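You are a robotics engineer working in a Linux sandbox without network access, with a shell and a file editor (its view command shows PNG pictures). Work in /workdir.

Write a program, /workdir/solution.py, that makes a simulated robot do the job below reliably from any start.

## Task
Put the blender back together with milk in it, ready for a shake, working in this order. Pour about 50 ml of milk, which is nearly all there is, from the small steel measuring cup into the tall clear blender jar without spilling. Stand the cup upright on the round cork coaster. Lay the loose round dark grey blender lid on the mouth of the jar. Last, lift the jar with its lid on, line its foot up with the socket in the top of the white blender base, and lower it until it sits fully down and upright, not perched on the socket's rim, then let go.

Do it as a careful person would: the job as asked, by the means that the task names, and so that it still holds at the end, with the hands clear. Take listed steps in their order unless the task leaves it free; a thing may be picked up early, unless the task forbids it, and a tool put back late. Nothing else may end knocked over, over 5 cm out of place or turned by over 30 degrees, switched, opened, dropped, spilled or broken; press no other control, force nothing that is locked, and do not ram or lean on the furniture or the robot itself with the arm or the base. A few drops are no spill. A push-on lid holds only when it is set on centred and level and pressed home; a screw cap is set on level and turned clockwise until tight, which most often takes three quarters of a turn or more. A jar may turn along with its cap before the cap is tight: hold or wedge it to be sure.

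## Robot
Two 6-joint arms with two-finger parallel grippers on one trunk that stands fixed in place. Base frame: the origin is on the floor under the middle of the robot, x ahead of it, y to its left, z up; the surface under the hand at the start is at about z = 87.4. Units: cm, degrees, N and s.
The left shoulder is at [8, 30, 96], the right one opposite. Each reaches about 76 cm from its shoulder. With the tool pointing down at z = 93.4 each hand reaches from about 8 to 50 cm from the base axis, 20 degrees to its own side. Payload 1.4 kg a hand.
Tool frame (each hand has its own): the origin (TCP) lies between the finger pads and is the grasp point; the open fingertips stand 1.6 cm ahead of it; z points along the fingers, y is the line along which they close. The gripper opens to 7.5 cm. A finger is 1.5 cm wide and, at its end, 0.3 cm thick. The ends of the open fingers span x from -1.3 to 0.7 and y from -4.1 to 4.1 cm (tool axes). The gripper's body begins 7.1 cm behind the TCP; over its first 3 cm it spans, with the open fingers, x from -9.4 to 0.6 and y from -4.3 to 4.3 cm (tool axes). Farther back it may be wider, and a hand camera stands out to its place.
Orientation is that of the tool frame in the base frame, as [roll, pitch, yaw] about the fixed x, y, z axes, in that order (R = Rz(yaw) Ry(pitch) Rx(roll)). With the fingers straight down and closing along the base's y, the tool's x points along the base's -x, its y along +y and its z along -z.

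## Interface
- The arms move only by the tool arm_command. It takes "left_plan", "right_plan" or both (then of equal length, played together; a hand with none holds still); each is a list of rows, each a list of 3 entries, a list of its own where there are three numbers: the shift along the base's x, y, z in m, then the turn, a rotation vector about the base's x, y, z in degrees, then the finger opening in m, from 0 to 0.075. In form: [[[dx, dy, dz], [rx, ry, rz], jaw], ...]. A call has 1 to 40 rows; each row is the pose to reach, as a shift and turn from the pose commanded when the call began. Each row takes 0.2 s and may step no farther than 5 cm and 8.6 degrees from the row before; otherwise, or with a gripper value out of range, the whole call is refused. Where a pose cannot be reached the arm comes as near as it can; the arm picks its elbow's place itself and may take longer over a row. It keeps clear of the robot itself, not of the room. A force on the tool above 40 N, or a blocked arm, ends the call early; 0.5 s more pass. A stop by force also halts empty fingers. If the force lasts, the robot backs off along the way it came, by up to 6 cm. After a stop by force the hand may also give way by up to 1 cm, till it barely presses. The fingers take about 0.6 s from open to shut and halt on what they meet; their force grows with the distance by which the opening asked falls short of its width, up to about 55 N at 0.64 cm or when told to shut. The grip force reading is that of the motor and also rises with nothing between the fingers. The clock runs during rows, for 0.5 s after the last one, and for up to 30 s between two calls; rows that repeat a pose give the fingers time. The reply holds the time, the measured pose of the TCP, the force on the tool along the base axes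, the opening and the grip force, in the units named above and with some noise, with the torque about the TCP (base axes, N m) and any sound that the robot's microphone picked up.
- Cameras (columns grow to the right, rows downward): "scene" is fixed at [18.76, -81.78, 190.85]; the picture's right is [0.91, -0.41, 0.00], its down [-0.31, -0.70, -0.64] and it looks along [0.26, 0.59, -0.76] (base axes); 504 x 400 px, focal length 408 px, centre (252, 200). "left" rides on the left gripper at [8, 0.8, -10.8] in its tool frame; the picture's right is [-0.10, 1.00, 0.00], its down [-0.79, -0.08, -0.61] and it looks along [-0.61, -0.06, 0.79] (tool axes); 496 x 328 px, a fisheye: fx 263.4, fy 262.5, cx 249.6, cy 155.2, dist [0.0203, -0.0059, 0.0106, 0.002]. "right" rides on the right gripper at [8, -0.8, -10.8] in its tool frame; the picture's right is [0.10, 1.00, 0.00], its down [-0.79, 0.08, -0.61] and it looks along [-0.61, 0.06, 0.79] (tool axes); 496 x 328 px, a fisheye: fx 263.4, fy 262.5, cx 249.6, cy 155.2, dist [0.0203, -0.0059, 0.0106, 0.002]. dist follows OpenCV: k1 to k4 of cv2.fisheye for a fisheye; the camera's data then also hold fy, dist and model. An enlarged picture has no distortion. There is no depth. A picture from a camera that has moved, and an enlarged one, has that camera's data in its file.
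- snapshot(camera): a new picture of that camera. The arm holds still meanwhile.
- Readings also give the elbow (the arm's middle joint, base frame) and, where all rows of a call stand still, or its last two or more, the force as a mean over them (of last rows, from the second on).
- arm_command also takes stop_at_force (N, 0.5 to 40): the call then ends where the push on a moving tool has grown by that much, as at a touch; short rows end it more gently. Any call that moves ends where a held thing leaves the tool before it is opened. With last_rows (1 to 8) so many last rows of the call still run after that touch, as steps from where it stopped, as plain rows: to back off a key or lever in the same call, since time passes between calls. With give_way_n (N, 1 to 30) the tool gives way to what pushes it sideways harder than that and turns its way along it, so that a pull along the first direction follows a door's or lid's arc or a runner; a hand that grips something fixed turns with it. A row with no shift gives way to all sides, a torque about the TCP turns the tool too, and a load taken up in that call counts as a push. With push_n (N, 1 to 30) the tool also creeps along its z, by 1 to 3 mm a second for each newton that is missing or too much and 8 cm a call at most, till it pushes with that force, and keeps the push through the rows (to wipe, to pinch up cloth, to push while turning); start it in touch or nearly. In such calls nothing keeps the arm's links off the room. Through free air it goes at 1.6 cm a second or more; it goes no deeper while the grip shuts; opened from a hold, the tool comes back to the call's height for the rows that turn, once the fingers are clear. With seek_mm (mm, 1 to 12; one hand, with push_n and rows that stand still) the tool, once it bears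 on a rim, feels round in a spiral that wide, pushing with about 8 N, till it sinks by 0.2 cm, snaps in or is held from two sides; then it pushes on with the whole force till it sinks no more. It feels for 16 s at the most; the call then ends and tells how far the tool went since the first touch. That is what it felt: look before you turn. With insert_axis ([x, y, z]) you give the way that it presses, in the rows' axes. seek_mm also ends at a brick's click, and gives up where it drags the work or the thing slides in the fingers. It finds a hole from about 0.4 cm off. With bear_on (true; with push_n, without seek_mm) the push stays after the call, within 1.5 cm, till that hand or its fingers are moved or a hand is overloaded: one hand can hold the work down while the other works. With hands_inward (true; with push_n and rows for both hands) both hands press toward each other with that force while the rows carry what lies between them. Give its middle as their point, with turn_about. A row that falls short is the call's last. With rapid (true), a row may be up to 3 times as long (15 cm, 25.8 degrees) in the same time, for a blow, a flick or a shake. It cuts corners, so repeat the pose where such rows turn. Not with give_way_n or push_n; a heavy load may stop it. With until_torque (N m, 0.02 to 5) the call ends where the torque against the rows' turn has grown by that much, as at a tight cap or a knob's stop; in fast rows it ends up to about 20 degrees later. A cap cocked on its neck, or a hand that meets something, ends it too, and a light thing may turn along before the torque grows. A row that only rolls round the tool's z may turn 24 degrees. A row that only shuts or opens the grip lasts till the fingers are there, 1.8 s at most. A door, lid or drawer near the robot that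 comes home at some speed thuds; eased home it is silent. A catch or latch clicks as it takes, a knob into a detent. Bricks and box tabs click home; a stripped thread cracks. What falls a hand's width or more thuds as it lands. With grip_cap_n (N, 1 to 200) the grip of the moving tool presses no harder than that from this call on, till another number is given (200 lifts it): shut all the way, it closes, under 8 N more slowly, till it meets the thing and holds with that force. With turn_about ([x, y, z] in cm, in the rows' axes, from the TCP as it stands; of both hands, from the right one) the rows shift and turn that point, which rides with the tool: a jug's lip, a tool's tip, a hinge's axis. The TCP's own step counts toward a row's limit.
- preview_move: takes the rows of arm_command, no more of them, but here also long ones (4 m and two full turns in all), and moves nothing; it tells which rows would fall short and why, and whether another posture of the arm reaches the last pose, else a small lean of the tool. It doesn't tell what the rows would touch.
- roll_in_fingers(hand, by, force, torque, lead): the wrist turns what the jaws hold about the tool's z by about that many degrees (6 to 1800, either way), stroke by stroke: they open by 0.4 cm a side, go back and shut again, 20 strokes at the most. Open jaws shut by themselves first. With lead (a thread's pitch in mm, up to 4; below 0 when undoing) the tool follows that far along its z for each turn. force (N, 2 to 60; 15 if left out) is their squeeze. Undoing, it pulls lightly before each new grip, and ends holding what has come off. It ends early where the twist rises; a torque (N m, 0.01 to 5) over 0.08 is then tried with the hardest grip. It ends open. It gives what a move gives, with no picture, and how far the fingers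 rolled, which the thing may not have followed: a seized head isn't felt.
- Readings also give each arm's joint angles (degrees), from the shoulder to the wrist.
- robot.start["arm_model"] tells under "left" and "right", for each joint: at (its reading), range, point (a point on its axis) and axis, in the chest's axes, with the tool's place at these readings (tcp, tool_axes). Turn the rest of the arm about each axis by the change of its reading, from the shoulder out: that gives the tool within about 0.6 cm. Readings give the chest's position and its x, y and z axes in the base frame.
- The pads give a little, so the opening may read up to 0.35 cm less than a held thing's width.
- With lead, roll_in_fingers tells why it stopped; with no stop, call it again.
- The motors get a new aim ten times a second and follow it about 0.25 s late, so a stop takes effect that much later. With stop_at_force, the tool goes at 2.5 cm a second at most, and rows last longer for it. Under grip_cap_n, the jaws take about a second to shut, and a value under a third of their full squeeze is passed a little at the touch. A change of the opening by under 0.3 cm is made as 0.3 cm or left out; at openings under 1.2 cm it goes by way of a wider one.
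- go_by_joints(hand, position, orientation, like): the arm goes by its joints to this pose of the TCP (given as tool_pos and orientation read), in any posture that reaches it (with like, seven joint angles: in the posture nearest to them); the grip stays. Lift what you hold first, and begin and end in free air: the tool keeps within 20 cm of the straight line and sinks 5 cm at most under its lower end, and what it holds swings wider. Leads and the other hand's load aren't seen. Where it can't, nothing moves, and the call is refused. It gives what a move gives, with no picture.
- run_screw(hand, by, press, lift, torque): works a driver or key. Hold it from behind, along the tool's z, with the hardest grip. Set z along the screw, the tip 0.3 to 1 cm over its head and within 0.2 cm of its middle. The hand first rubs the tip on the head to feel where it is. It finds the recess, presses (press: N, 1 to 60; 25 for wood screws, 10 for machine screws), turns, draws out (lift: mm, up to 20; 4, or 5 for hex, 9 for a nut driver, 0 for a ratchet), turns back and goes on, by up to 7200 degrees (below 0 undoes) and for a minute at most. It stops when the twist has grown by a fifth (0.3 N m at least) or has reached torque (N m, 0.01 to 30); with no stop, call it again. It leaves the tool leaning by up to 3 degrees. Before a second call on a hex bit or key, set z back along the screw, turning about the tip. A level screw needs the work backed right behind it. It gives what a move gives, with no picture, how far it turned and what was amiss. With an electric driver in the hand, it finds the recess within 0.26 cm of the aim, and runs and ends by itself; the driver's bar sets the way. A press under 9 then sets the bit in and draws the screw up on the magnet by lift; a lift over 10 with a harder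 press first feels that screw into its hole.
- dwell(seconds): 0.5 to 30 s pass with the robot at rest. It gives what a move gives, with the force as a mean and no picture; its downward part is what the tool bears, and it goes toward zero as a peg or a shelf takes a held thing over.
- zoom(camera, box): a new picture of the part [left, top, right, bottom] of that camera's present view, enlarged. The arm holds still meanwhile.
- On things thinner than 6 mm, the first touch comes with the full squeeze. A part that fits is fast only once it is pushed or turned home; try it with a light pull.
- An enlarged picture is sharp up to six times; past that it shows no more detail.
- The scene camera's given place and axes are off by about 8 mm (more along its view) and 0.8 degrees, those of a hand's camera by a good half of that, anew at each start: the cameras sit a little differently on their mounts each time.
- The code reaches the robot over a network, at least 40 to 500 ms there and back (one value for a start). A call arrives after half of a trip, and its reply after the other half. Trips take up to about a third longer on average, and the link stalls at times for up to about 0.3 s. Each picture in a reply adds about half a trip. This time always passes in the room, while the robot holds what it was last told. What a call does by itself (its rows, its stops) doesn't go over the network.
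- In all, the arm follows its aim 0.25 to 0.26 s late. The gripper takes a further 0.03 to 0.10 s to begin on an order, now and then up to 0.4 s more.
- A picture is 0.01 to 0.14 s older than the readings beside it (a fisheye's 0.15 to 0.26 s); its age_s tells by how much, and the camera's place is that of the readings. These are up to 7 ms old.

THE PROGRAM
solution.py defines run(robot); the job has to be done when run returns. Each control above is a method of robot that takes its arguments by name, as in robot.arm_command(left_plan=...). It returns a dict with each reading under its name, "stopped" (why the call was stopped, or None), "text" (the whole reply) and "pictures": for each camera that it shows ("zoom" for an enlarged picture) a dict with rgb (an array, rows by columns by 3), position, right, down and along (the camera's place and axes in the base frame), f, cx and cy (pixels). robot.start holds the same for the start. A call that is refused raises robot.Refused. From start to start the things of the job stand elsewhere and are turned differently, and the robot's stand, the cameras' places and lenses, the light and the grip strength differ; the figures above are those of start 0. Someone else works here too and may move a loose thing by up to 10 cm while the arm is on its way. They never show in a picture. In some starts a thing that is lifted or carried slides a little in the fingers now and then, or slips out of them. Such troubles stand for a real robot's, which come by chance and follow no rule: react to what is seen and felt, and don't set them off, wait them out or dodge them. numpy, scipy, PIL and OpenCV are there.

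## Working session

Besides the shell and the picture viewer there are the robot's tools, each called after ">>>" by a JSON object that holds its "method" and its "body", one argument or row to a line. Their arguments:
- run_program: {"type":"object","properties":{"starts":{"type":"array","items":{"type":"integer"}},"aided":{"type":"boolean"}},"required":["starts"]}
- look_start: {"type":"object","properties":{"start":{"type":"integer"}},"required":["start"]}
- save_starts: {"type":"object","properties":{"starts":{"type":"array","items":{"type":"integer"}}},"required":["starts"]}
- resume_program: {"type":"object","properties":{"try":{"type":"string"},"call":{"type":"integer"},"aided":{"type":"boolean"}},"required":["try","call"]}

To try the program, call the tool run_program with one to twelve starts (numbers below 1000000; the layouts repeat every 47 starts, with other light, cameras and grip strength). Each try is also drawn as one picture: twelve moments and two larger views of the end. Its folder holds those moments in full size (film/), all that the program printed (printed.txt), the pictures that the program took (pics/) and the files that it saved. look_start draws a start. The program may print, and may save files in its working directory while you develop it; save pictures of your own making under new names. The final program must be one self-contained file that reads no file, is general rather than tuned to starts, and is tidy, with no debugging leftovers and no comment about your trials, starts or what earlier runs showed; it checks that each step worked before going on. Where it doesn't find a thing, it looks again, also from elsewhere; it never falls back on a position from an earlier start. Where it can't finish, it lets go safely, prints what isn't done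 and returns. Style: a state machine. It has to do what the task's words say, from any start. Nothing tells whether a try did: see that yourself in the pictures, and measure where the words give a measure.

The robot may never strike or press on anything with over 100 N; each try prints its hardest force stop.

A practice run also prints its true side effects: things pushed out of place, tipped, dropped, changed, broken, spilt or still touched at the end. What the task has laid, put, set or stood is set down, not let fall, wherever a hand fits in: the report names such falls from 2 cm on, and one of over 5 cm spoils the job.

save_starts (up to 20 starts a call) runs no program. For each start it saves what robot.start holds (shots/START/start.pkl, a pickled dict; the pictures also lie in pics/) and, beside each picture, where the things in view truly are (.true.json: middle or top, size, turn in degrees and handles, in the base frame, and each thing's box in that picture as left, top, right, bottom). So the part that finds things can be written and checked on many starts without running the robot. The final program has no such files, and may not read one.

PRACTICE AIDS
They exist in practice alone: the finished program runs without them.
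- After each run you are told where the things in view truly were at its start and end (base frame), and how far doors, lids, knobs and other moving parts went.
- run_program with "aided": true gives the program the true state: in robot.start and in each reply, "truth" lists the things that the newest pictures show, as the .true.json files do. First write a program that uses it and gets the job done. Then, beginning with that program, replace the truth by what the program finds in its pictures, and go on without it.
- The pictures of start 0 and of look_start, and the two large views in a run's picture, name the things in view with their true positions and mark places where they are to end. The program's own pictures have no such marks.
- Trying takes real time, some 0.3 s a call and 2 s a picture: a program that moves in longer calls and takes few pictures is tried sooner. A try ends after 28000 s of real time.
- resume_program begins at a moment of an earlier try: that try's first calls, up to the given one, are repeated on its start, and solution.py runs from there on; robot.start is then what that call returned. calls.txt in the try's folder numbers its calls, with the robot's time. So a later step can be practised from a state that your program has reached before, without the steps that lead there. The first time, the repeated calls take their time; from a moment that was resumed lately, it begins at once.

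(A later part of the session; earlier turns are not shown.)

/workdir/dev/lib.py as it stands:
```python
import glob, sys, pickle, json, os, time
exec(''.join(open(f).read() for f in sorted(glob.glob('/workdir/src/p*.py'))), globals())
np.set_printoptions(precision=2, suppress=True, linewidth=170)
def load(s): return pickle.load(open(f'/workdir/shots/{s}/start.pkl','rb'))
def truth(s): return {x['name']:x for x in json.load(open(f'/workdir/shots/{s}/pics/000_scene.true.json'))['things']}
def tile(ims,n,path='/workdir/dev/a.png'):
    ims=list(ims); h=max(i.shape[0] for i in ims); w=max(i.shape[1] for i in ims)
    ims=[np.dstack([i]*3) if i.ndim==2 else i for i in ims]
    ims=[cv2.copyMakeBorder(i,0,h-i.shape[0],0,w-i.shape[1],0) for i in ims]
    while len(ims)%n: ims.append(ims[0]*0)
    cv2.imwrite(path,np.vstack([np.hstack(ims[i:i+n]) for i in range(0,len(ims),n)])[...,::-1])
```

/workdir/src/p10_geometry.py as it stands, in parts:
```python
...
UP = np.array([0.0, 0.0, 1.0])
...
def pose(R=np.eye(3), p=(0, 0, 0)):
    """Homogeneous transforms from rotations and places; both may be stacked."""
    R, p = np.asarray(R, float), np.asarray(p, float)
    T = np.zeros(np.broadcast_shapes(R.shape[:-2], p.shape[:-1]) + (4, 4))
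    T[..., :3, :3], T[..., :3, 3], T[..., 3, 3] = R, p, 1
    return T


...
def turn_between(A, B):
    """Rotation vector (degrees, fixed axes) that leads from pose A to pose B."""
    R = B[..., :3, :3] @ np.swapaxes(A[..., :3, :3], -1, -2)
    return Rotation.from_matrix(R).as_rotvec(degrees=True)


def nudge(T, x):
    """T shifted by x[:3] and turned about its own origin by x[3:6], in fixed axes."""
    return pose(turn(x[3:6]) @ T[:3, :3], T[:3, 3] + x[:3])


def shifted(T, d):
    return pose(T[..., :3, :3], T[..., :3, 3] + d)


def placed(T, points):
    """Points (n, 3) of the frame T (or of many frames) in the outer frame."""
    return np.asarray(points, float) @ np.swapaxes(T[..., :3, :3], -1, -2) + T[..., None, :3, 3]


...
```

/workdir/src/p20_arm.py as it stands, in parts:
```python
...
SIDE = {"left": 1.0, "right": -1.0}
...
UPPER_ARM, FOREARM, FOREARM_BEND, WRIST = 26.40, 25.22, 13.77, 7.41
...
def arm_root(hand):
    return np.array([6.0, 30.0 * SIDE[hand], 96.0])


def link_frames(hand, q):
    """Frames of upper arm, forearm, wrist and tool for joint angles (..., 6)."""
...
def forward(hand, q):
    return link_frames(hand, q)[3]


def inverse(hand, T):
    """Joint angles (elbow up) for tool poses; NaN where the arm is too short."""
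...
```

```bash
cd /workdir/dev; cat > b2.py <<'E'
from lib import *
out=pickle.load(open('b1.pkl','rb'))
def grav(h,q):
    up,fo,wr,to=link_frames(h,q); s=SIDE[h]; W=placed(wr,[[0,0,WRIST]])[...,0,:]
    P=[np.broadcast_to(arm_root(h),W.shape),up[...,:3,3],fo[...,:3,3],wr[...,:3,3],W,W]
    ax=[np.broadcast_to(-s*UP,W.shape),up[...,:3,1],up[...,:3,1],up[...,:3,1],-s*wr[...,:3,0],-s*to[...,:3,2]]
    ms=[(1.47,(P[1]+P[2])/2,1),(0.98,(P[2]+P[3])/2,2),(0.47,(P[3]+W)/2,3),(0.4,placed(to,[[-4.4,0,-15.5]])[...,0,:],4),(0.7,placed(to,[[-4,0,-9]])[...,0,:],5)]
    return np.stack([sum((ax[j]*np.cross((c-P[j])/100,[0,0,-9.81*m])).sum(-1) for m,c,l in ms if l>=j) for j in range(6)],-1)
if __name__=='__main__':
 for s,(mounts,shots,moves) in out.items():
  for h in SIDE:
    q=np.array([x[1] for x in shots if x[0]==h]); C=np.array([x[2] for x in shots if x[0]==h]); G=grav(h,q)
    D=[]
    for k in q:
        m=min((m for m in moves if m[0]==h),key=lambda m:np.abs(inverse(h,m[2])-k).max()); D.append(np.sign(inverse(h,m[1])-m[3]))
    D=np.array(D)
    for use in ('t','tg','tb','td','tl'):
        def res(x):
            qq=q+x[:6]+('g' in use)*x[15:21]*G+('b' in use)*x[15:21]*np.tanh(G/0.1)+('d' in use)*x[15:21]*D
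            M=shifted(forward(h,qq),x[12:15])
            if 'l' in use:
                fr=link_frames(h,qq); M=shifted(M,x[15]*fr[0][:,:3,2]+x[16]*fr[1][:,:3,2]+x[17]*fr[2][:,:3,2]+x[18]*fr[2][:,:3,0])
            M=M@nudge(mounts[h],x[6:12])
            return np.r_[(np.c_[(C[:,:3,3]-M[:,:3,3])/0.07,turn_between(M,C)/0.15]).ravel(),x/np.r_[[3]*6,[.5]*6,[1]*9]]
        f=least_squares(res,np.zeros(21)); e=f.fun[:-21].reshape(-1,6)*([.07]*3+[.15]*3)
        print(s,h[0],use.ljust(2),'%4.0f'%(2*f.cost),e.std(0),'off',f.x[:6],'sh',f.x[12:15],f.x[15:] if use!='t' else f.x[6:12])
E
python3 b2.py
```

```text
4 l t   175 [0.11 0.1  0.1  0.27 0.24 0.16] off [-0.8   0.24 -0.9  -2.55 -1.84 -4.13] sh [-1.63 -0.1  -0.24] [ 0.39 -0.46 -1.   -0.42  0.39  0.22]
4 l tg  103 [0.08 0.07 0.09 0.18 0.13 0.16] off [-0.65 -0.53 -0.72 -3.03 -1.75 -3.96] sh [-1.41 -0.1  -0.  ] [-0.    0.09  0.15 -0.21 -0.44  0.11]
4 l tb  104 [0.06 0.07 0.09 0.24 0.06 0.16] off [-0.7  -0.39  0.12 -3.11 -1.78 -4.01] sh [-1.5  -0.09  0.09] [ 0.    0.47  0.01 -0.22 -0.06  0.19]
4 l td  140 [0.1  0.09 0.09 0.23 0.21 0.15] off [-0.71  0.17 -0.69 -2.65 -1.8  -4.08] sh [-1.54 -0.08 -0.2 ] [-0.02  0.11  0.05  0.04  0.12 -0.15]
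4 l tl  156 [0.1  0.06 0.09 0.27 0.25 0.16] off [-0.75  0.33 -0.6  -2.95 -1.79 -4.09] sh [-1.58 -0.07 -0.4 ] [ 0.32  0.12 -0.12  0.15  0.    0.  ]
4 r t   214 [0.11 0.09 0.15 0.28 0.28 0.19] off [-0.88  0.24 -0.77  1.71 -2.55  0.19] sh [ 0.26 -0.13 -0.36] [-0.37  0.15  0.13 -0.08 -0.19 -0.02]
4 r tg  140 [0.07 0.09 0.13 0.22 0.17 0.18] off [-0.93 -0.12 -2.35  1.41 -2.48  0.16] sh [ 0.2  -0.19 -0.09] [ 0.    0.05  0.37  0.04 -0.55  0.21]
4 r tb  136 [0.08 0.09 0.12 0.25 0.09 0.18] off [-0.89 -0.4   0.25  0.91 -2.45  0.24] sh [ 0.22 -0.21  0.08] [ 0.    0.42  0.03  0.11 -0.19  0.18]
4 r td  193 [0.11 0.09 0.14 0.25 0.29 0.15] off [-0.9   0.16 -0.64  1.61 -2.57  0.19] sh [ 0.26 -0.12 -0.3 ] [-0.03  0.05 -0.02 -0.13 -0.13  0.01]
4 r tl  174 [0.07 0.07 0.12 0.28 0.28 0.18] off [-0.93  0.19 -0.67  1.65 -2.57  0.18] sh [ 0.05 -0.24 -0.45] [ 0.2   0.37 -0.14  0.15  0.    0.  ]
9 l t    58 [0.04 0.07 0.04 0.17 0.08 0.18] off [-0.56 -0.03  0.23  2.25 -1.09 -5.35] sh [ 0.86 -0.28 -0.19] [ 0.4   0.11 -0.51  0.07  0.43  0.13]
9 l tg   55 [0.04 0.07 0.04 0.17 0.06 0.18] off [-0.55 -0.13  0.31  2.01 -1.1  -5.33] sh [ 0.87 -0.27 -0.15] [-0.    0.01 -0.    0.34  0.27  0.18]
9 l tb   56 [0.03 0.07 0.04 0.17 0.08 0.18] off [-0.55 -0.04  0.25  1.96 -1.11 -5.34] sh [ 0.87 -0.28 -0.16] [-0.   -0.    0.03  0.27  0.08  0.19]
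9 l td   31 [0.03 0.04 0.04 0.12 0.09 0.08] off [-0.61  0.31 -0.13  2.27 -1.11 -5.36] sh [ 0.71 -0.25 -0.2 ] [-0.14 -0.03 -0.01 -0.03 -0.09 -0.09]
9 l tl   57 [0.04 0.06 0.04 0.17 0.08 0.18] off [-0.53  0.03  0.3   2.11 -1.07 -5.32] sh [ 0.89 -0.27 -0.14] [ 0.14 -0.02  0.11  0.08  0.    0.  ]
9 r t   172 [0.09 0.08 0.07 0.31 0.28 0.22] off [ 0.43  0.49 -1.54  1.41  1.79  0.29] sh [-0.06  0.12 -0.57] [ 0.37  0.04  0.02 -0.08 -0.44 -0.01]
9 r tg  125 [0.08 0.08 0.06 0.28 0.11 0.21] off [ 0.51  0.02 -1.13  1.14  1.86  0.34] sh [-0.02  0.08 -0.24] [ 0.    0.12  0.07 -0.04 -0.31 -0.24]
9 r tb  126 [0.09 0.07 0.06 0.28 0.14 0.2 ] off [ 0.5   0.08 -0.78  1.03  1.8   0.32] sh [-0.01  0.1  -0.3 ] [ 0.    0.21 -0.09  0.11  0.22 -0.24]
9 r td  129 [0.07 0.08 0.06 0.28 0.24 0.14] off [ 0.43  0.38 -1.4   1.36  1.82  0.24] sh [-0.08  0.12 -0.47] [-0.21  0.16  0.1   0.08 -0.16  0.  ]
9 r tl  164 [0.08 0.07 0.06 0.31 0.28 0.22] off [ 0.45  0.62 -1.89  1.63  1.81  0.3 ] sh [-0.09  0.1  -0.56] [0.2  0.19 0.2  0.24 0.   0.  ]
12 l t   100 [0.09 0.08 0.1  0.15 0.1  0.15] off [ 0.19  0.35 -0.55 -3.21  1.87 -1.63] sh [-2.03 -0.35  0.35] [ 0.05  0.09 -0.37 -0.23  0.24  0.03]
12 l tg   84 [0.07 0.08 0.09 0.15 0.08 0.15] off [ 0.19 -0.03 -0.91 -3.53  1.9  -1.64] sh [-2.01 -0.35  0.46] [ 0.    0.05  0.12  0.21 -0.26 -0.4 ]
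12 l tb   95 [0.09 0.09 0.1  0.13 0.09 0.15] off [ 0.17  0.31 -0.5  -2.9   1.9  -1.68] sh [-2.04 -0.35  0.34] [ 0.    0.04 -0.06 -0.31 -0.12 -0.42]
12 l td   72 [0.06 0.07 0.09 0.14 0.11 0.1 ] off [ 0.29  0.27 -0.29 -3.43  1.92 -1.59] sh [-1.96 -0.36  0.36] [-0.18  0.07  0.05  0.01 -0.1   0.06]
12 l tl   63 [0.06 0.07 0.04 0.15 0.1  0.16] off [ 0.21  0.05 -0.57 -2.89  1.9  -1.61] sh [-2.26 -0.18 -0.01] [ 0.38  0.36  0.11 -0.01  0.    0.  ]
12 r t   259 [0.11 0.12 0.1  0.31 0.4  0.2 ] off [-0.54  0.41 -1.34 -1.36 -1.34  1.76] sh [-1.33 -0.41 -0.15] [ 0.09 -0.59  0.63  0.2   0.08  0.17]
12 r tg  181 [0.09 0.1  0.1  0.28 0.25 0.19] off [-0.55 -0.09 -1.74 -2.03 -1.33  1.76] sh [-1.25 -0.41  0.1 ] [ 0.    0.08  0.21  0.36 -0.04 -0.89]
12 r tb  162 [0.1  0.09 0.09 0.32 0.15 0.16] off [-0.42 -0.26 -0.34 -2.17 -1.22  1.89] sh [-1.26 -0.47  0.16] [-0.    0.46 -0.04  0.28 -0.12 -0.4 ]
12 r td  194 [0.12 0.1  0.09 0.28 0.27 0.2 ] off [-0.47  0.22 -0.94 -1.56 -1.27  1.81] sh [-1.29 -0.44 -0.02] [-0.06  0.18  0.02 -0.15  0.1   0.02]
12 r tl  222 [0.08 0.09 0.07 0.31 0.4  0.2 ] off [-0.55  0.12 -0.67 -1.72 -1.33  1.76] sh [-1.36 -0.41 -0.33] [0.45 0.39 0.01 0.14 0.   0.  ]
```

```bash
cd /workdir/dev; cat > b3.py <<'E'
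from b2 import *
sets=[]
for s,(mounts,shots,moves) in out.items():
  for h in SIDE:
    q=np.array([x[1] for x in shots if x[0]==h]); C=np.array([x[2] for x in shots if x[0]==h]); G=grav(h,q); D=[]
    for k in q:
        m=min((m for m in moves if m[0]==h),key=lambda m:np.abs(inverse(h,m[2])-k).max()); D.append(np.sign(inverse(h,m[1])-m[3]))
    sets.append((h,q,C,G,np.array(D),mounts[h]))
    ms=[m for m in moves if m[0]==h]
    # tracking
    R=np.array([m[2] for m in ms]); Cm=np.array([m[1] for m in ms]); qr=inverse(h,R); Gm=grav(h,qr)
    prev=np.vstack([inverse(h,Cm[:1])*0,inverse(h,Cm[:-1])]); 
    def res(x):
        qc=inverse(h,pose(Cm[:,:3,:3],Cm[:,:3,3]+x[:3])); d=np.tanh((qr-np.vstack([qr[:1],qr[:-1]]))/1.0)
        return np.r_[np.nan_to_num(qr-qc-x[3:9]*d-x[9:15]*Gm-x[15:21])[1:].ravel()/0.1,x/3]
    f=least_squares(res,np.zeros(21)); e=f.fun[:-21].reshape(-1,6)*.1
    print(s,h,'rms',e.std(0),'p0',f.x[:3],'fric',f.x[3:9],'g',f.x[9:15],'c',f.x[15:])
for use in ('','g','gb','gbd'):
    def res(x):
        o=[]
        for i,(h,q,C,G,D,mo) in enumerate(sets):
            y=x[18+15*i:33+15*i]; qq=q+y[:6]+('g' in use)*x[:6]*G+('b' in use)*x[6:12]*np.tanh(G/[1,.5,.5,.1,.05,.05])+('d' in use)*x[12:18]*D
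            M=shifted(forward(h,qq),y[12:15])@nudge(mo,y[6:12])
            o+=[np.c_[(C[:,:3,3]-M[:,:3,3])/0.07,turn_between(M,C)/0.15].ravel()]
        return np.concatenate(o+[x[:18]/.5,x[18:]/np.tile(np.r_[[3]*6,[.5]*6,[1]*3],6)])
    f=least_squares(res,np.zeros(108)); e=f.fun[:-108].reshape(-1,6)*([.07]*3+[.15]*3)
    print(use,e.std(0),'g',f.x[:6],'b',f.x[6:12],'d',f.x[12:18])
print(f.x[18:].reshape(6,-1))
E
python3 b3.py
```

```text
4 left rms [0.23 0.24 0.28 0.31 0.2  0.2 ] p0 [0.08 0.12 0.06] fric [-0.19 -0.37 -0.44 -0.28 -0.27 -0.45] g [-0.   -0.    0.08 -0.47  0.69  3.23] c [ 0.22 -0.05 -0.22  0.29  0.04  0.15]
4 right rms [0.34 0.36 0.72 0.61 0.35 0.46] p0 [-0.07  0.21  0.01] fric [ 0.01 -0.4  -0.52 -0.38 -0.16 -0.41] g [-0.    0.06  0.16 -0.46  0.78 -3.34] c [-0.45 -0.1  -1.01  0.63 -0.27 -0.6 ]
9 left rms [0.06 0.11 0.13 0.14 0.13 0.08] p0 [-0.04  0.04  0.14] fric [-0.21 -0.26 -0.31 -0.24 -0.38 -0.33] g [ 0.   -0.05 -0.4   0.12 -0.05  3.53] c [-0.05  0.34  2.48 -0.33 -0.01 -0.03]
9 right rms [0.32 0.15 0.19 0.26 0.24 0.32] p0 [-0.03 -0.07  0.06] fric [-0.19 -0.18 -0.38 -0.45 -0.31 -0.1 ] g [-0.    0.03 -0.24 -0.42  0.67  1.99] c [ 0.21 -0.05  1.46  0.18  0.08  0.17]
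12 left rms [0.28 0.31 0.43 0.47 0.14 0.3 ] p0 [-0.18  0.13  0.05] fric [-0.2  -0.44 -0.35 -0.4  -0.62 -0.09] g [-0.    0.06 -0.1  -0.6  -0.42  6.23] c [-0.04  0.07  0.35  0.35 -0.   -0.04]
12 right rms [0.79 0.32 0.37 0.86 0.67 0.81] p0 [0.01 0.19 0.18] fric [-0.19 -0.2  -0.64 -0.08 -0.2  -0.56] g [-0.   -0.1  -0.4   1.29 -1.18 -3.1 ] c [-0.6  -0.06  2.73 -1.2  -0.39 -0.57]
 [0.09 0.09 0.1  0.26 0.26 0.19] g [0. 0. 0. 0. 0. 0.] b [0. 0. 0. 0. 0. 0.] d [0. 0. 0. 0. 0. 0.]
g [0.07 0.08 0.1  0.24 0.17 0.18] g [ 0.    0.07  0.23  0.13 -0.24 -0.3 ] b [-0. -0. -0.  0. -0. -0.] d [ 0.  0.  0. -0. -0.  0.]
gb [0.07 0.08 0.09 0.23 0.11 0.18] g [ 0.    0.03  0.17  0.16 -0.56  0.  ] b [ 0.    0.26 -0.15  0.13  0.11 -0.1 ] d [-0. -0. -0. -0. -0. -0.]
gbd [0.07 0.08 0.09 0.23 0.11 0.14] g [ 0.    0.03  0.16  0.15 -0.54  0.  ] b [-0.    0.26 -0.15  0.17  0.09 -0.2 ] d [-0.1   0.01  0.02  0.01 -0.05 -0.03]
[[-0.62 -0.33 -0.77 -3.45 -1.75 -3.98  0.36 -0.44 -1.06 -0.43  0.27  0.21 -1.51 -0.07  0.02]
 [-0.92 -0.3  -0.6   0.8  -2.57  0.13 -0.43  0.2   0.3  -0.   -0.25 -0.03  0.16 -0.2   0.06]
 [-0.57 -0.31 -0.54  1.87 -1.08 -5.33  0.4   0.13 -0.51  0.04  0.42  0.13  0.79 -0.26 -0.15]
 [ 0.56 -0.07 -1.3   0.74  1.9   0.34  0.3   0.02  0.11 -0.08 -0.5   0.    0.    0.08 -0.17]
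 [ 0.25 -0.08 -1.16 -3.56  1.93 -1.6   0.05  0.08 -0.4  -0.22  0.2   0.03 -1.99 -0.35  0.35]
 [-0.48 -0.22 -1.07 -2.2  -1.31  1.82  0.08 -0.57  0.65  0.19  0.03  0.17 -1.26 -0.44  0.18]]
```

```bash
cd /workdir; ls; ls src dev runs; wc -l src/*.py; cat src/p10_geometry.py src/p20_arm.py
```

```text
dev
pics
runs
shots
solution.py
src
start0
dev:
a.png
a1.py
a2.py
a3.py
a4.py
a5.py
b.png
b1.pkl
b1.py
b2.py
b3.py
cal0.py
cams.pkl
e1.py
e2.py
e3.py
kin.py
lib.py
m.png
mont.py
mot.py
reg.pkl
summ.py
v7.pkl
vis0.py
x_common.py

runs:
004_start0
005_start0
006_start0
007_start4
008_start12
008_start4
008_start9

src:
p10_geometry.py
p20_arm.py
p30_room.py
p40_routes.py
p50_camera.py
  116 src/p10_geometry.py
   92 src/p20_arm.py
  120 src/p30_room.py
   69 src/p40_routes.py
  144 src/p50_camera.py
  541 total
import cv2
import numpy as np
from scipy.ndimage import map_coordinates, maximum_filter
from scipy.optimize import least_squares
from scipy.sparse.csgraph import dijkstra
from scipy.spatial.distance import cdist
from scipy.spatial.transform import Rotation

# ---------------------------------------------------------------- geometry

UP = np.array([0.0, 0.0, 1.0])


class Trouble(Exception):
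    """A step did not work; the state machine decides what follows."""


def spin(axis, degrees):
    """Rotation matrices about the x, y or z axis (0, 1, 2) for one angle or many."""
    a = np.radians(np.asarray(degrees, float))
    i, j = (axis + 1) % 3, (axis + 2) % 3
    R = np.zeros(a.shape + (3, 3))
    R[..., axis, axis] = 1
    R[..., i, i] = R[..., j, j] = np.cos(a)
    R[..., j, i] = np.sin(a)
    R[..., i, j] = -np.sin(a)
    return R


def pose(R=np.eye(3), p=(0, 0, 0)):
    """Homogeneous transforms from rotations and places; both may be stacked."""
    R, p = np.asarray(R, float), np.asarray(p, float)
    T = np.zeros(np.broadcast_shapes(R.shape[:-2], p.shape[:-1]) + (4, 4))
    T[..., :3, :3], T[..., :3, 3], T[..., 3, 3] = R, p, 1
    return T


inv = np.linalg.inv


def unit(v):
    return v / (np.linalg.norm(v, axis=-1, keepdims=True) + 1e-12)


def turn(vector):
    return Rotation.from_rotvec(vector, degrees=True).as_matrix()


def turn_between(A, B):
    """Rotation vector (degrees, fixed axes) that leads from pose A to pose B."""
    R = B[..., :3, :3] @ np.swapaxes(A[..., :3, :3], -1, -2)
    return Rotation.from_matrix(R).as_rotvec(degrees=True)


def nudge(T, x):
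    """T shifted by x[:3] and turned about its own origin by x[3:6], in fixed axes."""
    return pose(turn(x[3:6]) @ T[:3, :3], T[:3, 3] + x[:3])


def shifted(T, d):
    return pose(T[..., :3, :3], T[..., :3, 3] + d)


def placed(T, points):
    """Points (n, 3) of the frame T (or of many frames) in the outer frame."""
    return np.asarray(points, float) @ np.swapaxes(T[..., :3, :3], -1, -2) + T[..., None, :3, 3]


def standing(x, y, z, heading=0.0):
    return pose(spin(2, heading), np.stack(np.broadcast_arrays(x, y, z), -1))


def heading_of(T):
    return np.degrees(np.arctan2(T[..., 1, 0], T[..., 0, 0]))


def bearing(d):
    return np.degrees(np.arctan2(d[..., 1], d[..., 0]))


def tilt_of(T):
    return np.degrees(np.arccos(np.clip(T[..., 2, 2], -1, 1)))


def upright(T):
    """T turned about its origin by the least angle that makes its z vertical."""
    return pose(turn(unit(np.cross(T[:3, 2], UP)) * tilt_of(T)) @ T[:3, :3], T[:3, 3])


def wrapped(degrees):
    return (degrees + 180) % 360 - 180


def apart(A, B):
    """Level distance between the origins of two poses."""
    return np.linalg.norm(A[..., :2, 3] - B[..., :2, 3], axis=-1)


def between(A, B, step=1.0, angle=3.0):
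    """Poses from A to B, both included, on a straight line with an even turn."""
    d, w = B[:3, 3] - A[:3, 3], turn_between(A, B)
    n = int(max(np.linalg.norm(d) / step, np.linalg.norm(w) / angle)) + 2
    t = np.linspace(0, 1, n)[:, None]
    return pose(turn(t * w) @ A[:3, :3], A[:3, 3] + t * d)


def through(poses, step=1.0, angle=3.0):
    legs = [between(A, B, step, angle)[1:] for A, B in zip(poses, poses[1:])]
    return np.concatenate([np.asarray(poses[0])[None]] + legs)


def pointing(heading, lean, roll=0.0):
    """Tool orientation: fingers leaning from straight down toward a heading."""
    return spin(2, heading) @ spin(1, 180 - np.asarray(lean)) @ spin(2, roll)


# ---------------------------------------------------------------- the arms

SIDE = {"left": 1.0, "right": -1.0}
OTHER = {"left": "right", "right": "left"}
UPPER_ARM, FOREARM, FOREARM_BEND, WRIST = 26.40, 25.22, 13.77, 7.41
TOOL = np.array([4.41, 0.0, 16.62])
JOINT_LOW = np.array([-148.0, -88, 2, -88, 2, -118])
JOINT_HIGH = np.array([173.0, 118, 175, 88, 178, 118])
PARKED = np.array([-60.0, -35, 125, 68, 90, 0])
WIDE = 7.5


def arm_root(hand):
    return np.array([6.0, 30.0 * SIDE[hand], 96.0])


def link_frames(hand, q):
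    """Frames of upper arm, forearm, wrist and tool for joint angles (..., 6)."""
    s, q = SIDE[hand], np.asarray(q, float)
    swing = spin(2, -s * q[..., 0])
    upper = pose(swing @ spin(1, q[..., 1]), arm_root(hand) + 2 * swing[..., 0])
    fore = upper @ pose(spin(1, q[..., 2]), UPPER_ARM * UP)
    wrist = fore @ pose(spin(1, q[..., 3]), spin(1, -FOREARM_BEND) @ (FOREARM * UP))
    flange = pose(spin(0, s * (90 - q[..., 4])) @ spin(2, -s * q[..., 5]), WRIST * UP)
    return upper, fore, wrist, wrist @ flange @ pose(p=TOOL)


def forward(hand, q):
    return link_frames(hand, q)[3]


def inverse(hand, T):
    """Joint angles (elbow up) for tool poses; NaN where the arm is too short."""
    s, R = SIDE[hand], T[..., :3, :3]
    w = T[..., :3, 3] - R @ TOOL - arm_root(hand)
    swing = bearing(w)
    M = spin(2, -swing) @ R
    pitch = (np.arctan2(M[..., 0, 2], M[..., 2, 2]) + 0.5) % (2 * np.pi) - 0.5
    N = spin(1, -np.degrees(pitch)) @ M
    yaw = np.degrees(np.arctan2(-N[..., 1, 2], N[..., 2, 2]))
    roll = np.degrees(np.arctan2(-N[..., 0, 1], N[..., 0, 0]))
    out = np.hypot(w[..., 0], w[..., 1]) - 2 - WRIST * np.sin(pitch)
    high = w[..., 2] - WRIST * np.cos(pitch)
    c = (out ** 2 + high ** 2 - UPPER_ARM ** 2 - FOREARM ** 2) / (2 * UPPER_ARM * FOREARM)
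    bend = np.arccos(np.where(np.abs(c) <= 1, c, np.nan))
    inner = np.arctan2(FOREARM * np.sin(bend), UPPER_ARM + FOREARM * np.cos(bend))
    shoulder = np.degrees(np.arctan2(out, high) - inner)
    elbow = np.degrees(bend) + FOREARM_BEND
    return np.stack([-s * swing, shoulder, elbow, np.degrees(pitch) - shoulder - elbow,
                     90 - s * yaw, -s * roll], -1)


def joint_room(q):
    """Degrees to the nearest joint stop, stretched elbow or wrist lock."""
    low = JOINT_LOW + [0, 0, 32, 0, 10, 0]
    high = JOINT_HIGH - [0, 0, 0, 0, 10, 0]
    return np.nan_to_num(np.minimum(q - low, high - q).min(-1), nan=-99.0)


# Balls (x, y, z, radius) that cover each link in its own frame.
UPPER_BALLS = np.array([[0, 0, z, 4.0] for z in (9, 14, 19)] + [[0, 0, 26.4, 5.5]])
FORE_BALLS = np.array([[-6, 0, z, 4.2] for z in (2, 7, 12, 16, 20)])
WRIST_BALLS = np.array([[0, 0, 0, 4.4], [-5.2, 0, 7, 4.2], [-7.6, 0, 7, 4.5], [-5, 0, 3, 3.4]])
PALM_BALLS = np.array(
    [[-4.4, 0, z, 3.4] for z in (-18, -15.5, -13, -10.5)]
    + [[x, y, -7.6, 1.6] for x in (-8.4, -4.4, -0.4) for y in (-3.2, 0, 3.2)]
    + [[-8.6, 0, -9.3, 2.0]] + [[x, 0, -12.3, 1.1] for x in (0.5, 2.5, 4.5, 6.5)])
FINGER_BALLS = np.array(
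    [[0.3, 0.15, 1.2, 0.4], [-0.8, 0.15, 1.1, 0.4], [0.3, 0.2, 0.1, 0.45], [-1.2, 0.2, 0.0, 0.45],
     [0.2, 0.3, -1.0, 0.55], [-1.7, 0.3, -1.1, 0.55], [0.0, 0.4, -2.2, 0.7], [-2.4, 0.4, -2.3, 0.7],
     [-0.2, 0.7, -3.6, 0.9], [-3.6, 0.6, -3.6, 0.9], [-0.3, 1.1, -5.1, 1.1], [0.0, 1.7, -6.3, 0.9],
     [-3.0, 1.0, -5.5, 1.3], [-5.5, 0.8, -5.0, 1.1], [-7.8, 0.8, -6.0, 1.1]])
FINGER_BALLS = np.vstack([FINGER_BALLS, FINGER_BALLS * [1, -1, 1, 1]])


def moved_balls(T, balls):
    centres = placed(T, balls[:, :3])
    return np.concatenate([centres, np.broadcast_to(balls[:, 3:], centres.shape[:-1] + (1,))], -1)


def hand_balls(hand, jaw):
    fingers = FINGER_BALLS + np.sign(FINGER_BALLS[:, 1:2]) * [0, jaw / 2, 0, 0]
    return np.vstack([fingers, PALM_BALLS, [8.7, 0.8 * SIDE[hand], -11.9, 1.8]])


def arm_balls(hand, q, jaw):
    """All balls of an arm; those of the fingers come first."""
    upper, fore, wrist, tool = link_frames(hand, q)
    return np.concatenate([moved_balls(tool, hand_balls(hand, jaw)), moved_balls(wrist, WRIST_BALLS),
                           moved_balls(fore, FORE_BALLS), moved_balls(upper, UPPER_BALLS)], -2)
```

```bash
cd /workdir; cat src/p30_room.py src/p40_routes.py src/p50_camera.py
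```

```text
# ---------------------------------------------------------------- the things and the room

# A thing's frame lies in the middle of its underside, with x toward its handle.
# The base's frame lies on the counter under its socket.
COUNTER = 91.4
CUP_RIM, CUP_HEIGHT, CUP_HANDLE_END, CUP_HANDLE_WIDTH = 3.9, 5.2, 12.6, 2.0
JAR_RIM, JAR_HEIGHT, FOOT, FOOT_HEIGHT = 7.2, 22.0, 4.8, 3.0
JAR_HANDLE = np.array([[7.0, 0, 20.1], [9.8, 0, 19.9], [11.1, 0, 19.2], [11.5, 0, 17.8],
                       [10.7, 0, 9.0], [9.8, 0, 7.9], [6.0, 0, 7.0]])
TUBE = 0.82
LID_RIM, LID_PLUG, LID_TOP, KNOB, KNOB_TOP = 7.5, 1.0, 1.8, 2.0, 4.2
COASTER_RIM, COASTER_TOP = 4.8, 0.5
SOCKET_INNER, SOCKET_OUTER, SOCKET_FLOOR, SOCKET_RIM = 5.1, 5.75, 13.5, 16.5
LID_ON_JAR = pose(p=(0, 0, JAR_HEIGHT - LID_PLUG))

# Cones are (lower radius, upper radius, lower z, upper z); a wall is an open cone;
# a tube is a line of points with a radius.
SHAPES = {
    "cup": {"cones": [(3.75, CUP_RIM, 0, CUP_HEIGHT)],
            "tube": (np.array([[4.5, 0, 5.0], [11.7, 0, 5.0]]), 1.0)},
    "jar": {"cones": [(FOOT, FOOT, 0, FOOT_HEIGHT), (5.9, 6.8, 4, 16)],
            "walls": [(6.7, 7.1, 16, JAR_HEIGHT)], "tube": (JAR_HANDLE, TUBE)},
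    "lid": {"cones": [(LID_RIM, LID_RIM, 0, LID_TOP)],
            "tube": (np.array([[0, 0, 2.0], [0, 0, 2.4]]), KNOB)},
    "coaster": {"cones": [(COASTER_RIM, COASTER_RIM, 0, COASTER_TOP)]},
    "base": {"cones": [(12.5, 12.5, 0, 8.5), (10, 7.3, 8.5, SOCKET_FLOOR)],
             "walls": [(5.6, 5.6, SOCKET_FLOOR, SOCKET_RIM)]},
}

# Furniture and appliances to keep clear of, from the base's frame: boxes as
# (x, x, y, y, z, z) and upright drums as (x, y, radius, height).
COUNTER_EDGE, STRIP_RIGHT, STRIP_LEFT = -40.0, -39.0, 60.0
WORKTOPS = np.array([[COUNTER_EDGE - 0.5, 99, -200, 200, -99, 0], [-200, 99, -200, STRIP_RIGHT, -99, 0.5]])
FURNITURE = np.array([[-12, 99, -200, 200, 51, 200], [-13, 99, -200, -32, 0, 22],
                      [-200, 99, -200, -47, 0, 17], [-46, 99, -200, -48, 0, 40],
                      [-36, 99, STRIP_LEFT, 200, 0, 9]])
APPLIANCES = np.array([[0, -20.5, 10.5, 25], [-7, -23, 5, 22], [1, 31, 16.5, 19]])
TRUNK = np.array([[-20, 13, -39, 39, 0, 90], [-9, 2, -5, 5, 0, 250],
                  [0, 12, 24, 36, 0, 100], [0, 12, -36, -24, 0, 100]])


def rounded(*excess):
    """Distance to a solid from how far a point lies beyond it along each of its axes."""
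    outside = np.sqrt(sum(np.maximum(e, 0) ** 2 for e in excess))
    return outside + np.minimum(np.maximum.reduce(excess), 0)


def box_distance(X, boxes):
    return np.minimum.reduce([rounded(*[np.maximum(b[2 * i] - X[..., i], X[..., i] - b[2 * i + 1])
                                        for i in range(3)]) for b in boxes])


def shape_distance(name, X, with_handle=True):
    shape, r, z = SHAPES[name], np.hypot(X[..., 0], X[..., 1]), X[..., 2]
    found = []
    for kind in ("cones", "walls"):
        for r0, r1, z0, z1 in shape.get(kind, ()):
            out = r - np.interp(z, [z0, z1], [r0, r1])
            found.append(rounded(out if kind == "cones" else np.abs(out) - 0.15, np.maximum(z0 - z, z - z1)))
    if with_handle and "tube" in shape:
        points, radius = shape["tube"]
        for a, d in zip(points, np.diff(points, axis=0)):
            t = np.clip((X - a) @ d / (d @ d), 0, 1)
            found.append(np.linalg.norm(X - a - t[..., None] * d, axis=-1) - radius)
    return np.minimum.reduce(found)


def ring(radius, z, n=48):
    a = np.arange(n) * 2 * np.pi / n
    return np.c_[radius * np.cos(a), radius * np.sin(a), np.full(n, z)]


def along(points, step):
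    """Evenly spaced points on a line through the given ones."""
    s = np.r_[0, np.cumsum(np.linalg.norm(np.diff(points, axis=0), axis=1))]
    t = np.linspace(0, s[-1], int(s[-1] / step) + 2)
    return np.stack([np.interp(t, s, c) for c in np.transpose(points)], -1)


def skin_of(name):
    """Small balls on the surface of a thing."""
    shape, parts = SHAPES[name], []
    for r0, r1, z0, z1 in shape["cones"] + shape.get("walls", []):
        for r, z in along([[r0, z0], [r1, z1]], 5.0):
            parts.append(np.c_[ring(r, z, 14), np.zeros(14)])
    parts.append(np.c_[ring(shape["cones"][0][0] / 2, 0, 6), np.zeros(6)])
    if "tube" in shape:
        line = along(shape["tube"][0], 2.5)
        parts.append(np.c_[line, np.full(len(line), shape["tube"][1])])
    return np.vstack(parts)


SKIN = {name: skin_of(name) for name in SHAPES}


def ball_gap(A, B):
    """Least gap between two sets of balls; either may be stacked."""
    a, b = A[..., :3], B[..., :3]
    square = (a * a).sum(-1)[..., None] + (b * b).sum(-1)[..., None, :] - 2 * a @ np.swapaxes(b, -1, -2)
    return (np.sqrt(np.maximum(square, 0)) - A[..., 3:] - B[..., None, :, 3]).min((-1, -2))


def room_gap(balls, things, worktop=True):
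    """Least gap of balls (..., n, 4) from the things and the kitchen."""
    X, found = balls[..., :3], []
    for name, T in things.items():
        found.append(shape_distance(name, (X - T[:3, 3]) @ T[:3, :3]))
    if "base" in things:
        L = X - things["base"][:3, 3]
        found.append(box_distance(L, np.vstack([FURNITURE, WORKTOPS]) if worktop else FURNITURE))
        found += [rounded(np.hypot(L[..., 0] - x, L[..., 1] - y) - r, L[..., 2] - h) for x, y, r, h in APPLIANCES]
    else:
        found.append(box_distance(X, [[30, 200, -200, 200, 0, COUNTER + 24]]))
    return (np.minimum.reduce(found) - balls[..., 3]).min(-1)


def without(things, *names):
    return {name: T for name, T in things.items() if name not in names}


# ---------------------------------------------------------------- routes

TRAVEL_GAP = 1.8


def arm_gap(hand, q, jaw, things, others=None):
    """Least gap of an arm from the room, the trunk, itself and the balls in others."""
    balls = arm_balls(hand, q, jaw)
    outer = balls[..., :-len(FORE_BALLS) - len(UPPER_BALLS), :]
    gaps = [room_gap(balls, things), (box_distance(outer[..., :3], TRUNK) - outer[..., 3]).min(-1),
            ball_gap(outer[..., :-len(WRIST_BALLS), :], balls[..., -len(UPPER_BALLS):, :])]
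    if others is not None:
        gaps.append(ball_gap(balls, others) - 2.0)
    return np.minimum.reduce(gaps)


def find_route(start, goal, scale, spread, gap_of, rng):
    """States that lead from start to goal around obstacles, by a lazily checked road map.

    The gap that is asked for grows from what the two ends have to TRAVEL_GAP.
    """
    ends = np.array([start, goal])
    at_ends = gap_of(ends) - 0.15

    def free(states):
        far = np.linalg.norm((states[:, None] - ends) / scale, axis=-1)
        return gap_of(states) > np.minimum(TRAVEL_GAP, (at_ends + 0.12 * far).min(1))

    def leg(a, b):
        return np.linspace(a, b, int(np.abs((b - a) / scale).max()) + 2)

    if free(leg(start, goal)).all():
        return leg(start, goal)
    for wider in (1.0, 1.6, 2.4):
        t = np.clip(rng.uniform(-0.2, 1.2, (700, 1)), 0, 1)
        nodes = start + t * (goal - start) + wider * spread * rng.normal(size=(700, 6)) * rng.random((700, 1))
        nodes = np.vstack([ends, nodes[free(nodes)][:130]])
        cost = np.linalg.norm((nodes[:, None] - nodes) / scale, axis=-1) + 3.0
        checked = {}
        for _ in range(350):
            length, before = dijkstra(cost, indices=0, return_predecessors=True)
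            if length[1] > 1e5:
                break
            chain = [1]
            while chain[0]:
                chain.insert(0, before[chain[0]])
            for i, j in zip(chain, chain[1:]):
                if (i, j) not in checked:
                    checked[i, j] = checked[j, i] = free(leg(nodes[i], nodes[j])).all()
                if not checked[i, j]:
                    cost[i, j] = cost[j, i] = 1e6
                    break
            else:
                return np.vstack([start] + [leg(nodes[i], nodes[j])[1:] for i, j in zip(chain, chain[1:])])
    return None


def empty_route(hand, start, goal, jaw, things, others, rng):
    """Tool poses that take an empty hand from one posture to another, or None."""
    def gap_of(q):
        within = ((q > JOINT_LOW + 2) & (q < JOINT_HIGH - 2)).all(-1) & (joint_room(q) > min(room, 2.0))
        return np.where(within, arm_gap(hand, q, jaw, things, others), -99)

    room = joint_room(np.array([start, goal])).min() - 0.5
    states = find_route(start, goal, np.array([1.5, 1.5, 2, 3, 4, 6]), np.array([20, 25, 25, 25, 25, 35]),
                        gap_of, rng)
    return None if states is None else forward(hand, states)


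# ---------------------------------------------------------------- pictures


class View:
    """A picture with its lens and the pose T of its camera (x right, y down, z along)."""

    def __init__(self, picture, T=None):
        self.rgb = np.ascontiguousarray(picture["rgb"])
        self.grey = cv2.cvtColor(self.rgb, cv2.COLOR_RGB2GRAY).astype(np.float32)
        u, _, vt = np.linalg.svd(np.array([picture["right"], picture["down"], picture["along"]]).T)
        self.T = pose(u @ vt, picture["position"]) if T is None else T
        self.focal = np.array([picture["f"], picture.get("fy", picture["f"])])
        self.centre = np.array([picture["cx"], picture["cy"]]) - 0.5
        self.fisheye = np.array(picture["dist"]) if picture.get("model") == "fisheye" else None
        self.size = np.array(self.grey.shape[::-1])
        self.hiding = np.zeros((0, 4))

    @property
    def eye(self):
        return self.T[:3, 3]

    def _stretch(self, angle):
        return 1 + np.polyval(np.r_[self.fisheye[::-1], 0], angle * angle)

    def project(self, X, T=None):
        T = self.T if T is None else T
        d = (X - T[..., None, :3, 3]) @ T[..., :3, :3] if T.ndim > 2 else (X - T[:3, 3]) @ T[:3, :3]
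        if self.fisheye is None:
            return d[..., :2] / np.maximum(d[..., 2:], 1e-3) * self.focal + self.centre
        r = np.hypot(d[..., 0], d[..., 1]) + 1e-9
        angle = np.minimum(np.arctan2(r, d[..., 2]), 1.6)
        return d[..., :2] * (angle * self._stretch(angle) / r)[..., None] * self.focal + self.centre

    def inside(self, uv, border=2):
        return ((uv > border) & (uv < self.size - 1 - border)).all(-1)

    def sample(self, image, uv):
        """The image, interpolated at pixel places of any shape."""
        flat = uv.reshape(-1, 2).astype(np.float32)
        padded = np.vstack([flat, np.zeros((-len(flat) % 1024, 2), np.float32)]).reshape(-1, 1024, 2)
        values = cv2.remap(image, padded, None, cv2.INTER_LINEAR, borderMode=cv2.BORDER_REPLICATE)
        return values.reshape((-1,) + image.shape[2:])[:len(flat)].reshape(uv.shape[:-1] + image.shape[2:])


def hidden(eye, X, balls, margin=0.3):
    """Which of the points X (n, 3) lie behind one of the balls, seen from the eye."""
    far = np.linalg.norm(X - eye, axis=-1, keepdims=True)
    c = balls[:, :3] - eye
    depth = (X - eye) / far @ c.T
    aside = (c * c).sum(-1) - depth ** 2
    return ((depth > 0.5) & (depth < far) & (aside < (balls[:, 3] + margin) ** 2)).any(-1)


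class CounterMap:
    """The counter's grain seen from above by the scene camera; hand pictures are located on it."""

    CELL = 0.125
    CORNER = np.array([28.0, -80.0])
    GRID = np.dstack(np.meshgrid(np.arange(28, 84, CELL), np.arange(-80, 52, CELL), COUNTER))

    def __init__(self, views):
        grey, self.known = np.zeros(self.GRID.shape[:2], np.float32), np.zeros(self.GRID.shape[:2], bool)
        for view in views:
            top, seen = self._from_above(view)
            grey[seen] = top[seen]
            self.known |= seen
        self.grain = self._grain(grey, self.known)
        self.sift = cv2.SIFT_create(contrastThreshold=0.03)
        self.spots, self.marks = self._features(self.grain, self.known)

    def _points(self, cells):
        return np.c_[np.asarray(cells) * self.CELL + self.CORNER, np.full(len(cells), COUNTER)]

    def _from_above(self, view):
        uv = view.project(self.GRID).astype(np.float32)
        top = cv2.remap(view.grey, uv, None, cv2.INTER_CUBIC)
        d = self.GRID - view.eye
        pixel = (d * d).sum(-1) / np.abs(d[..., 2]) / view.focal[0]
        return top, view.inside(uv) & (pixel < 0.55) & (top > 0.3 * np.percentile(view.grey, 80))

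    @staticmethod
    def _grain(grey, seen):
        weight, log = seen.astype(np.float32), np.log(np.maximum(grey, 8))
        mean = cv2.GaussianBlur(log * weight, (0, 0), 12) / (cv2.GaussianBlur(weight, (0, 0), 12) + 1e-6)
        return np.clip(128 + 260 * cv2.GaussianBlur((log - mean) * weight, (0, 0), 1.2), 0, 255).astype(np.uint8)

    def _features(self, grain, seen):
        keys, marks = self.sift.detectAndCompute(grain, cv2.erode(seen.astype(np.uint8), np.ones((7, 7))))
        return np.array([k.pt for k in keys]), marks

    def _feature_pairs(self, view):
        top, seen = self._from_above(view)
        spots, marks = self._features(self._grain(top, seen), seen)
        if len(spots) < 12:
            return [], []
        near = cdist(spots, self.spots) < 12 / self.CELL
        unlike = cdist(marks, self.marks) + 1e4 * ~near
        best, rows = np.argsort(unlike, 1)[:, :2], np.arange(len(spots))
        good = unlike[rows, best[:, 0]] < 0.85 * unlike[rows, best[:, 1]]
        if good.sum() < 12:
            return [], []
        a, b = spots[good], self.spots[best[good, 0]]
        agree = cv2.findHomography(a, b, cv2.RANSAC, 3.0, maxIters=5000)[1].ravel() > 0
        return a[agree], b[agree]

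    def _patch_pairs(self, view, half=12, search=5):
        top, seen = self._from_above(view)
        grain, wide = self._grain(top, seen), half + search
        usable = cv2.blur((seen & self.known).astype(np.float32), (2 * half + 1,) * 2) > 0.95
        a, b = [], []
        for y, x in np.argwhere(usable[wide:-wide:half, wide:-wide:half]) * half + wide:
            c = cv2.matchTemplate(self.grain[y - wide:y + wide + 1, x - wide:x + wide + 1],
                                  grain[y - half:y + half + 1, x - half:x + half + 1], cv2.TM_CCOEFF_NORMED)
            _, best, _, (i, j) = cv2.minMaxLoc(c)
            if best < 0.8 or min(i, j) == 0 or max(i, j) == 2 * search:
                continue
            c = c[j - 1:j + 2, i - 1:i + 2]
            mixed = (c[2, 2] + c[0, 0] - c[2, 0] - c[0, 2]) / 4
            curve = np.array([[c[1, 2] + c[1, 0] - 2 * best, mixed], [mixed, c[2, 1] + c[0, 1] - 2 * best]])
            if np.linalg.eigvalsh(curve).max() < -0.01:
                slope = np.array([c[1, 2] - c[1, 0], c[2, 1] - c[0, 1]]) / 2
                a.append([x, y])
                b.append(np.array([x + i - search, y + j - search]) - np.linalg.solve(curve, slope))
        return a, b

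    def locate(self, view, rough):
        """Corrects view.T by the grain. Gives the matched pixels and places, or None."""
        first = view.T
        for pairs in [self._feature_pairs] * rough + [self._patch_pairs] * 2:
            a, b = pairs(view)
            if len(a) < 20:
                view.T = first
                return None
            uv, X, T = view.project(self._points(a)), self._points(b), view.T
            fit = least_squares(lambda x: (view.project(X, nudge(T, x)) - uv).ravel(), np.zeros(6),
                                loss="cauchy", f_scale=0.5)
            view.T = nudge(T, fit.x)
        good = np.linalg.norm(fit.fun.reshape(-1, 2), axis=1) < 1.0
        if good.sum() < 45:
            view.T = first
            return None
        return uv[good], X[good]
```

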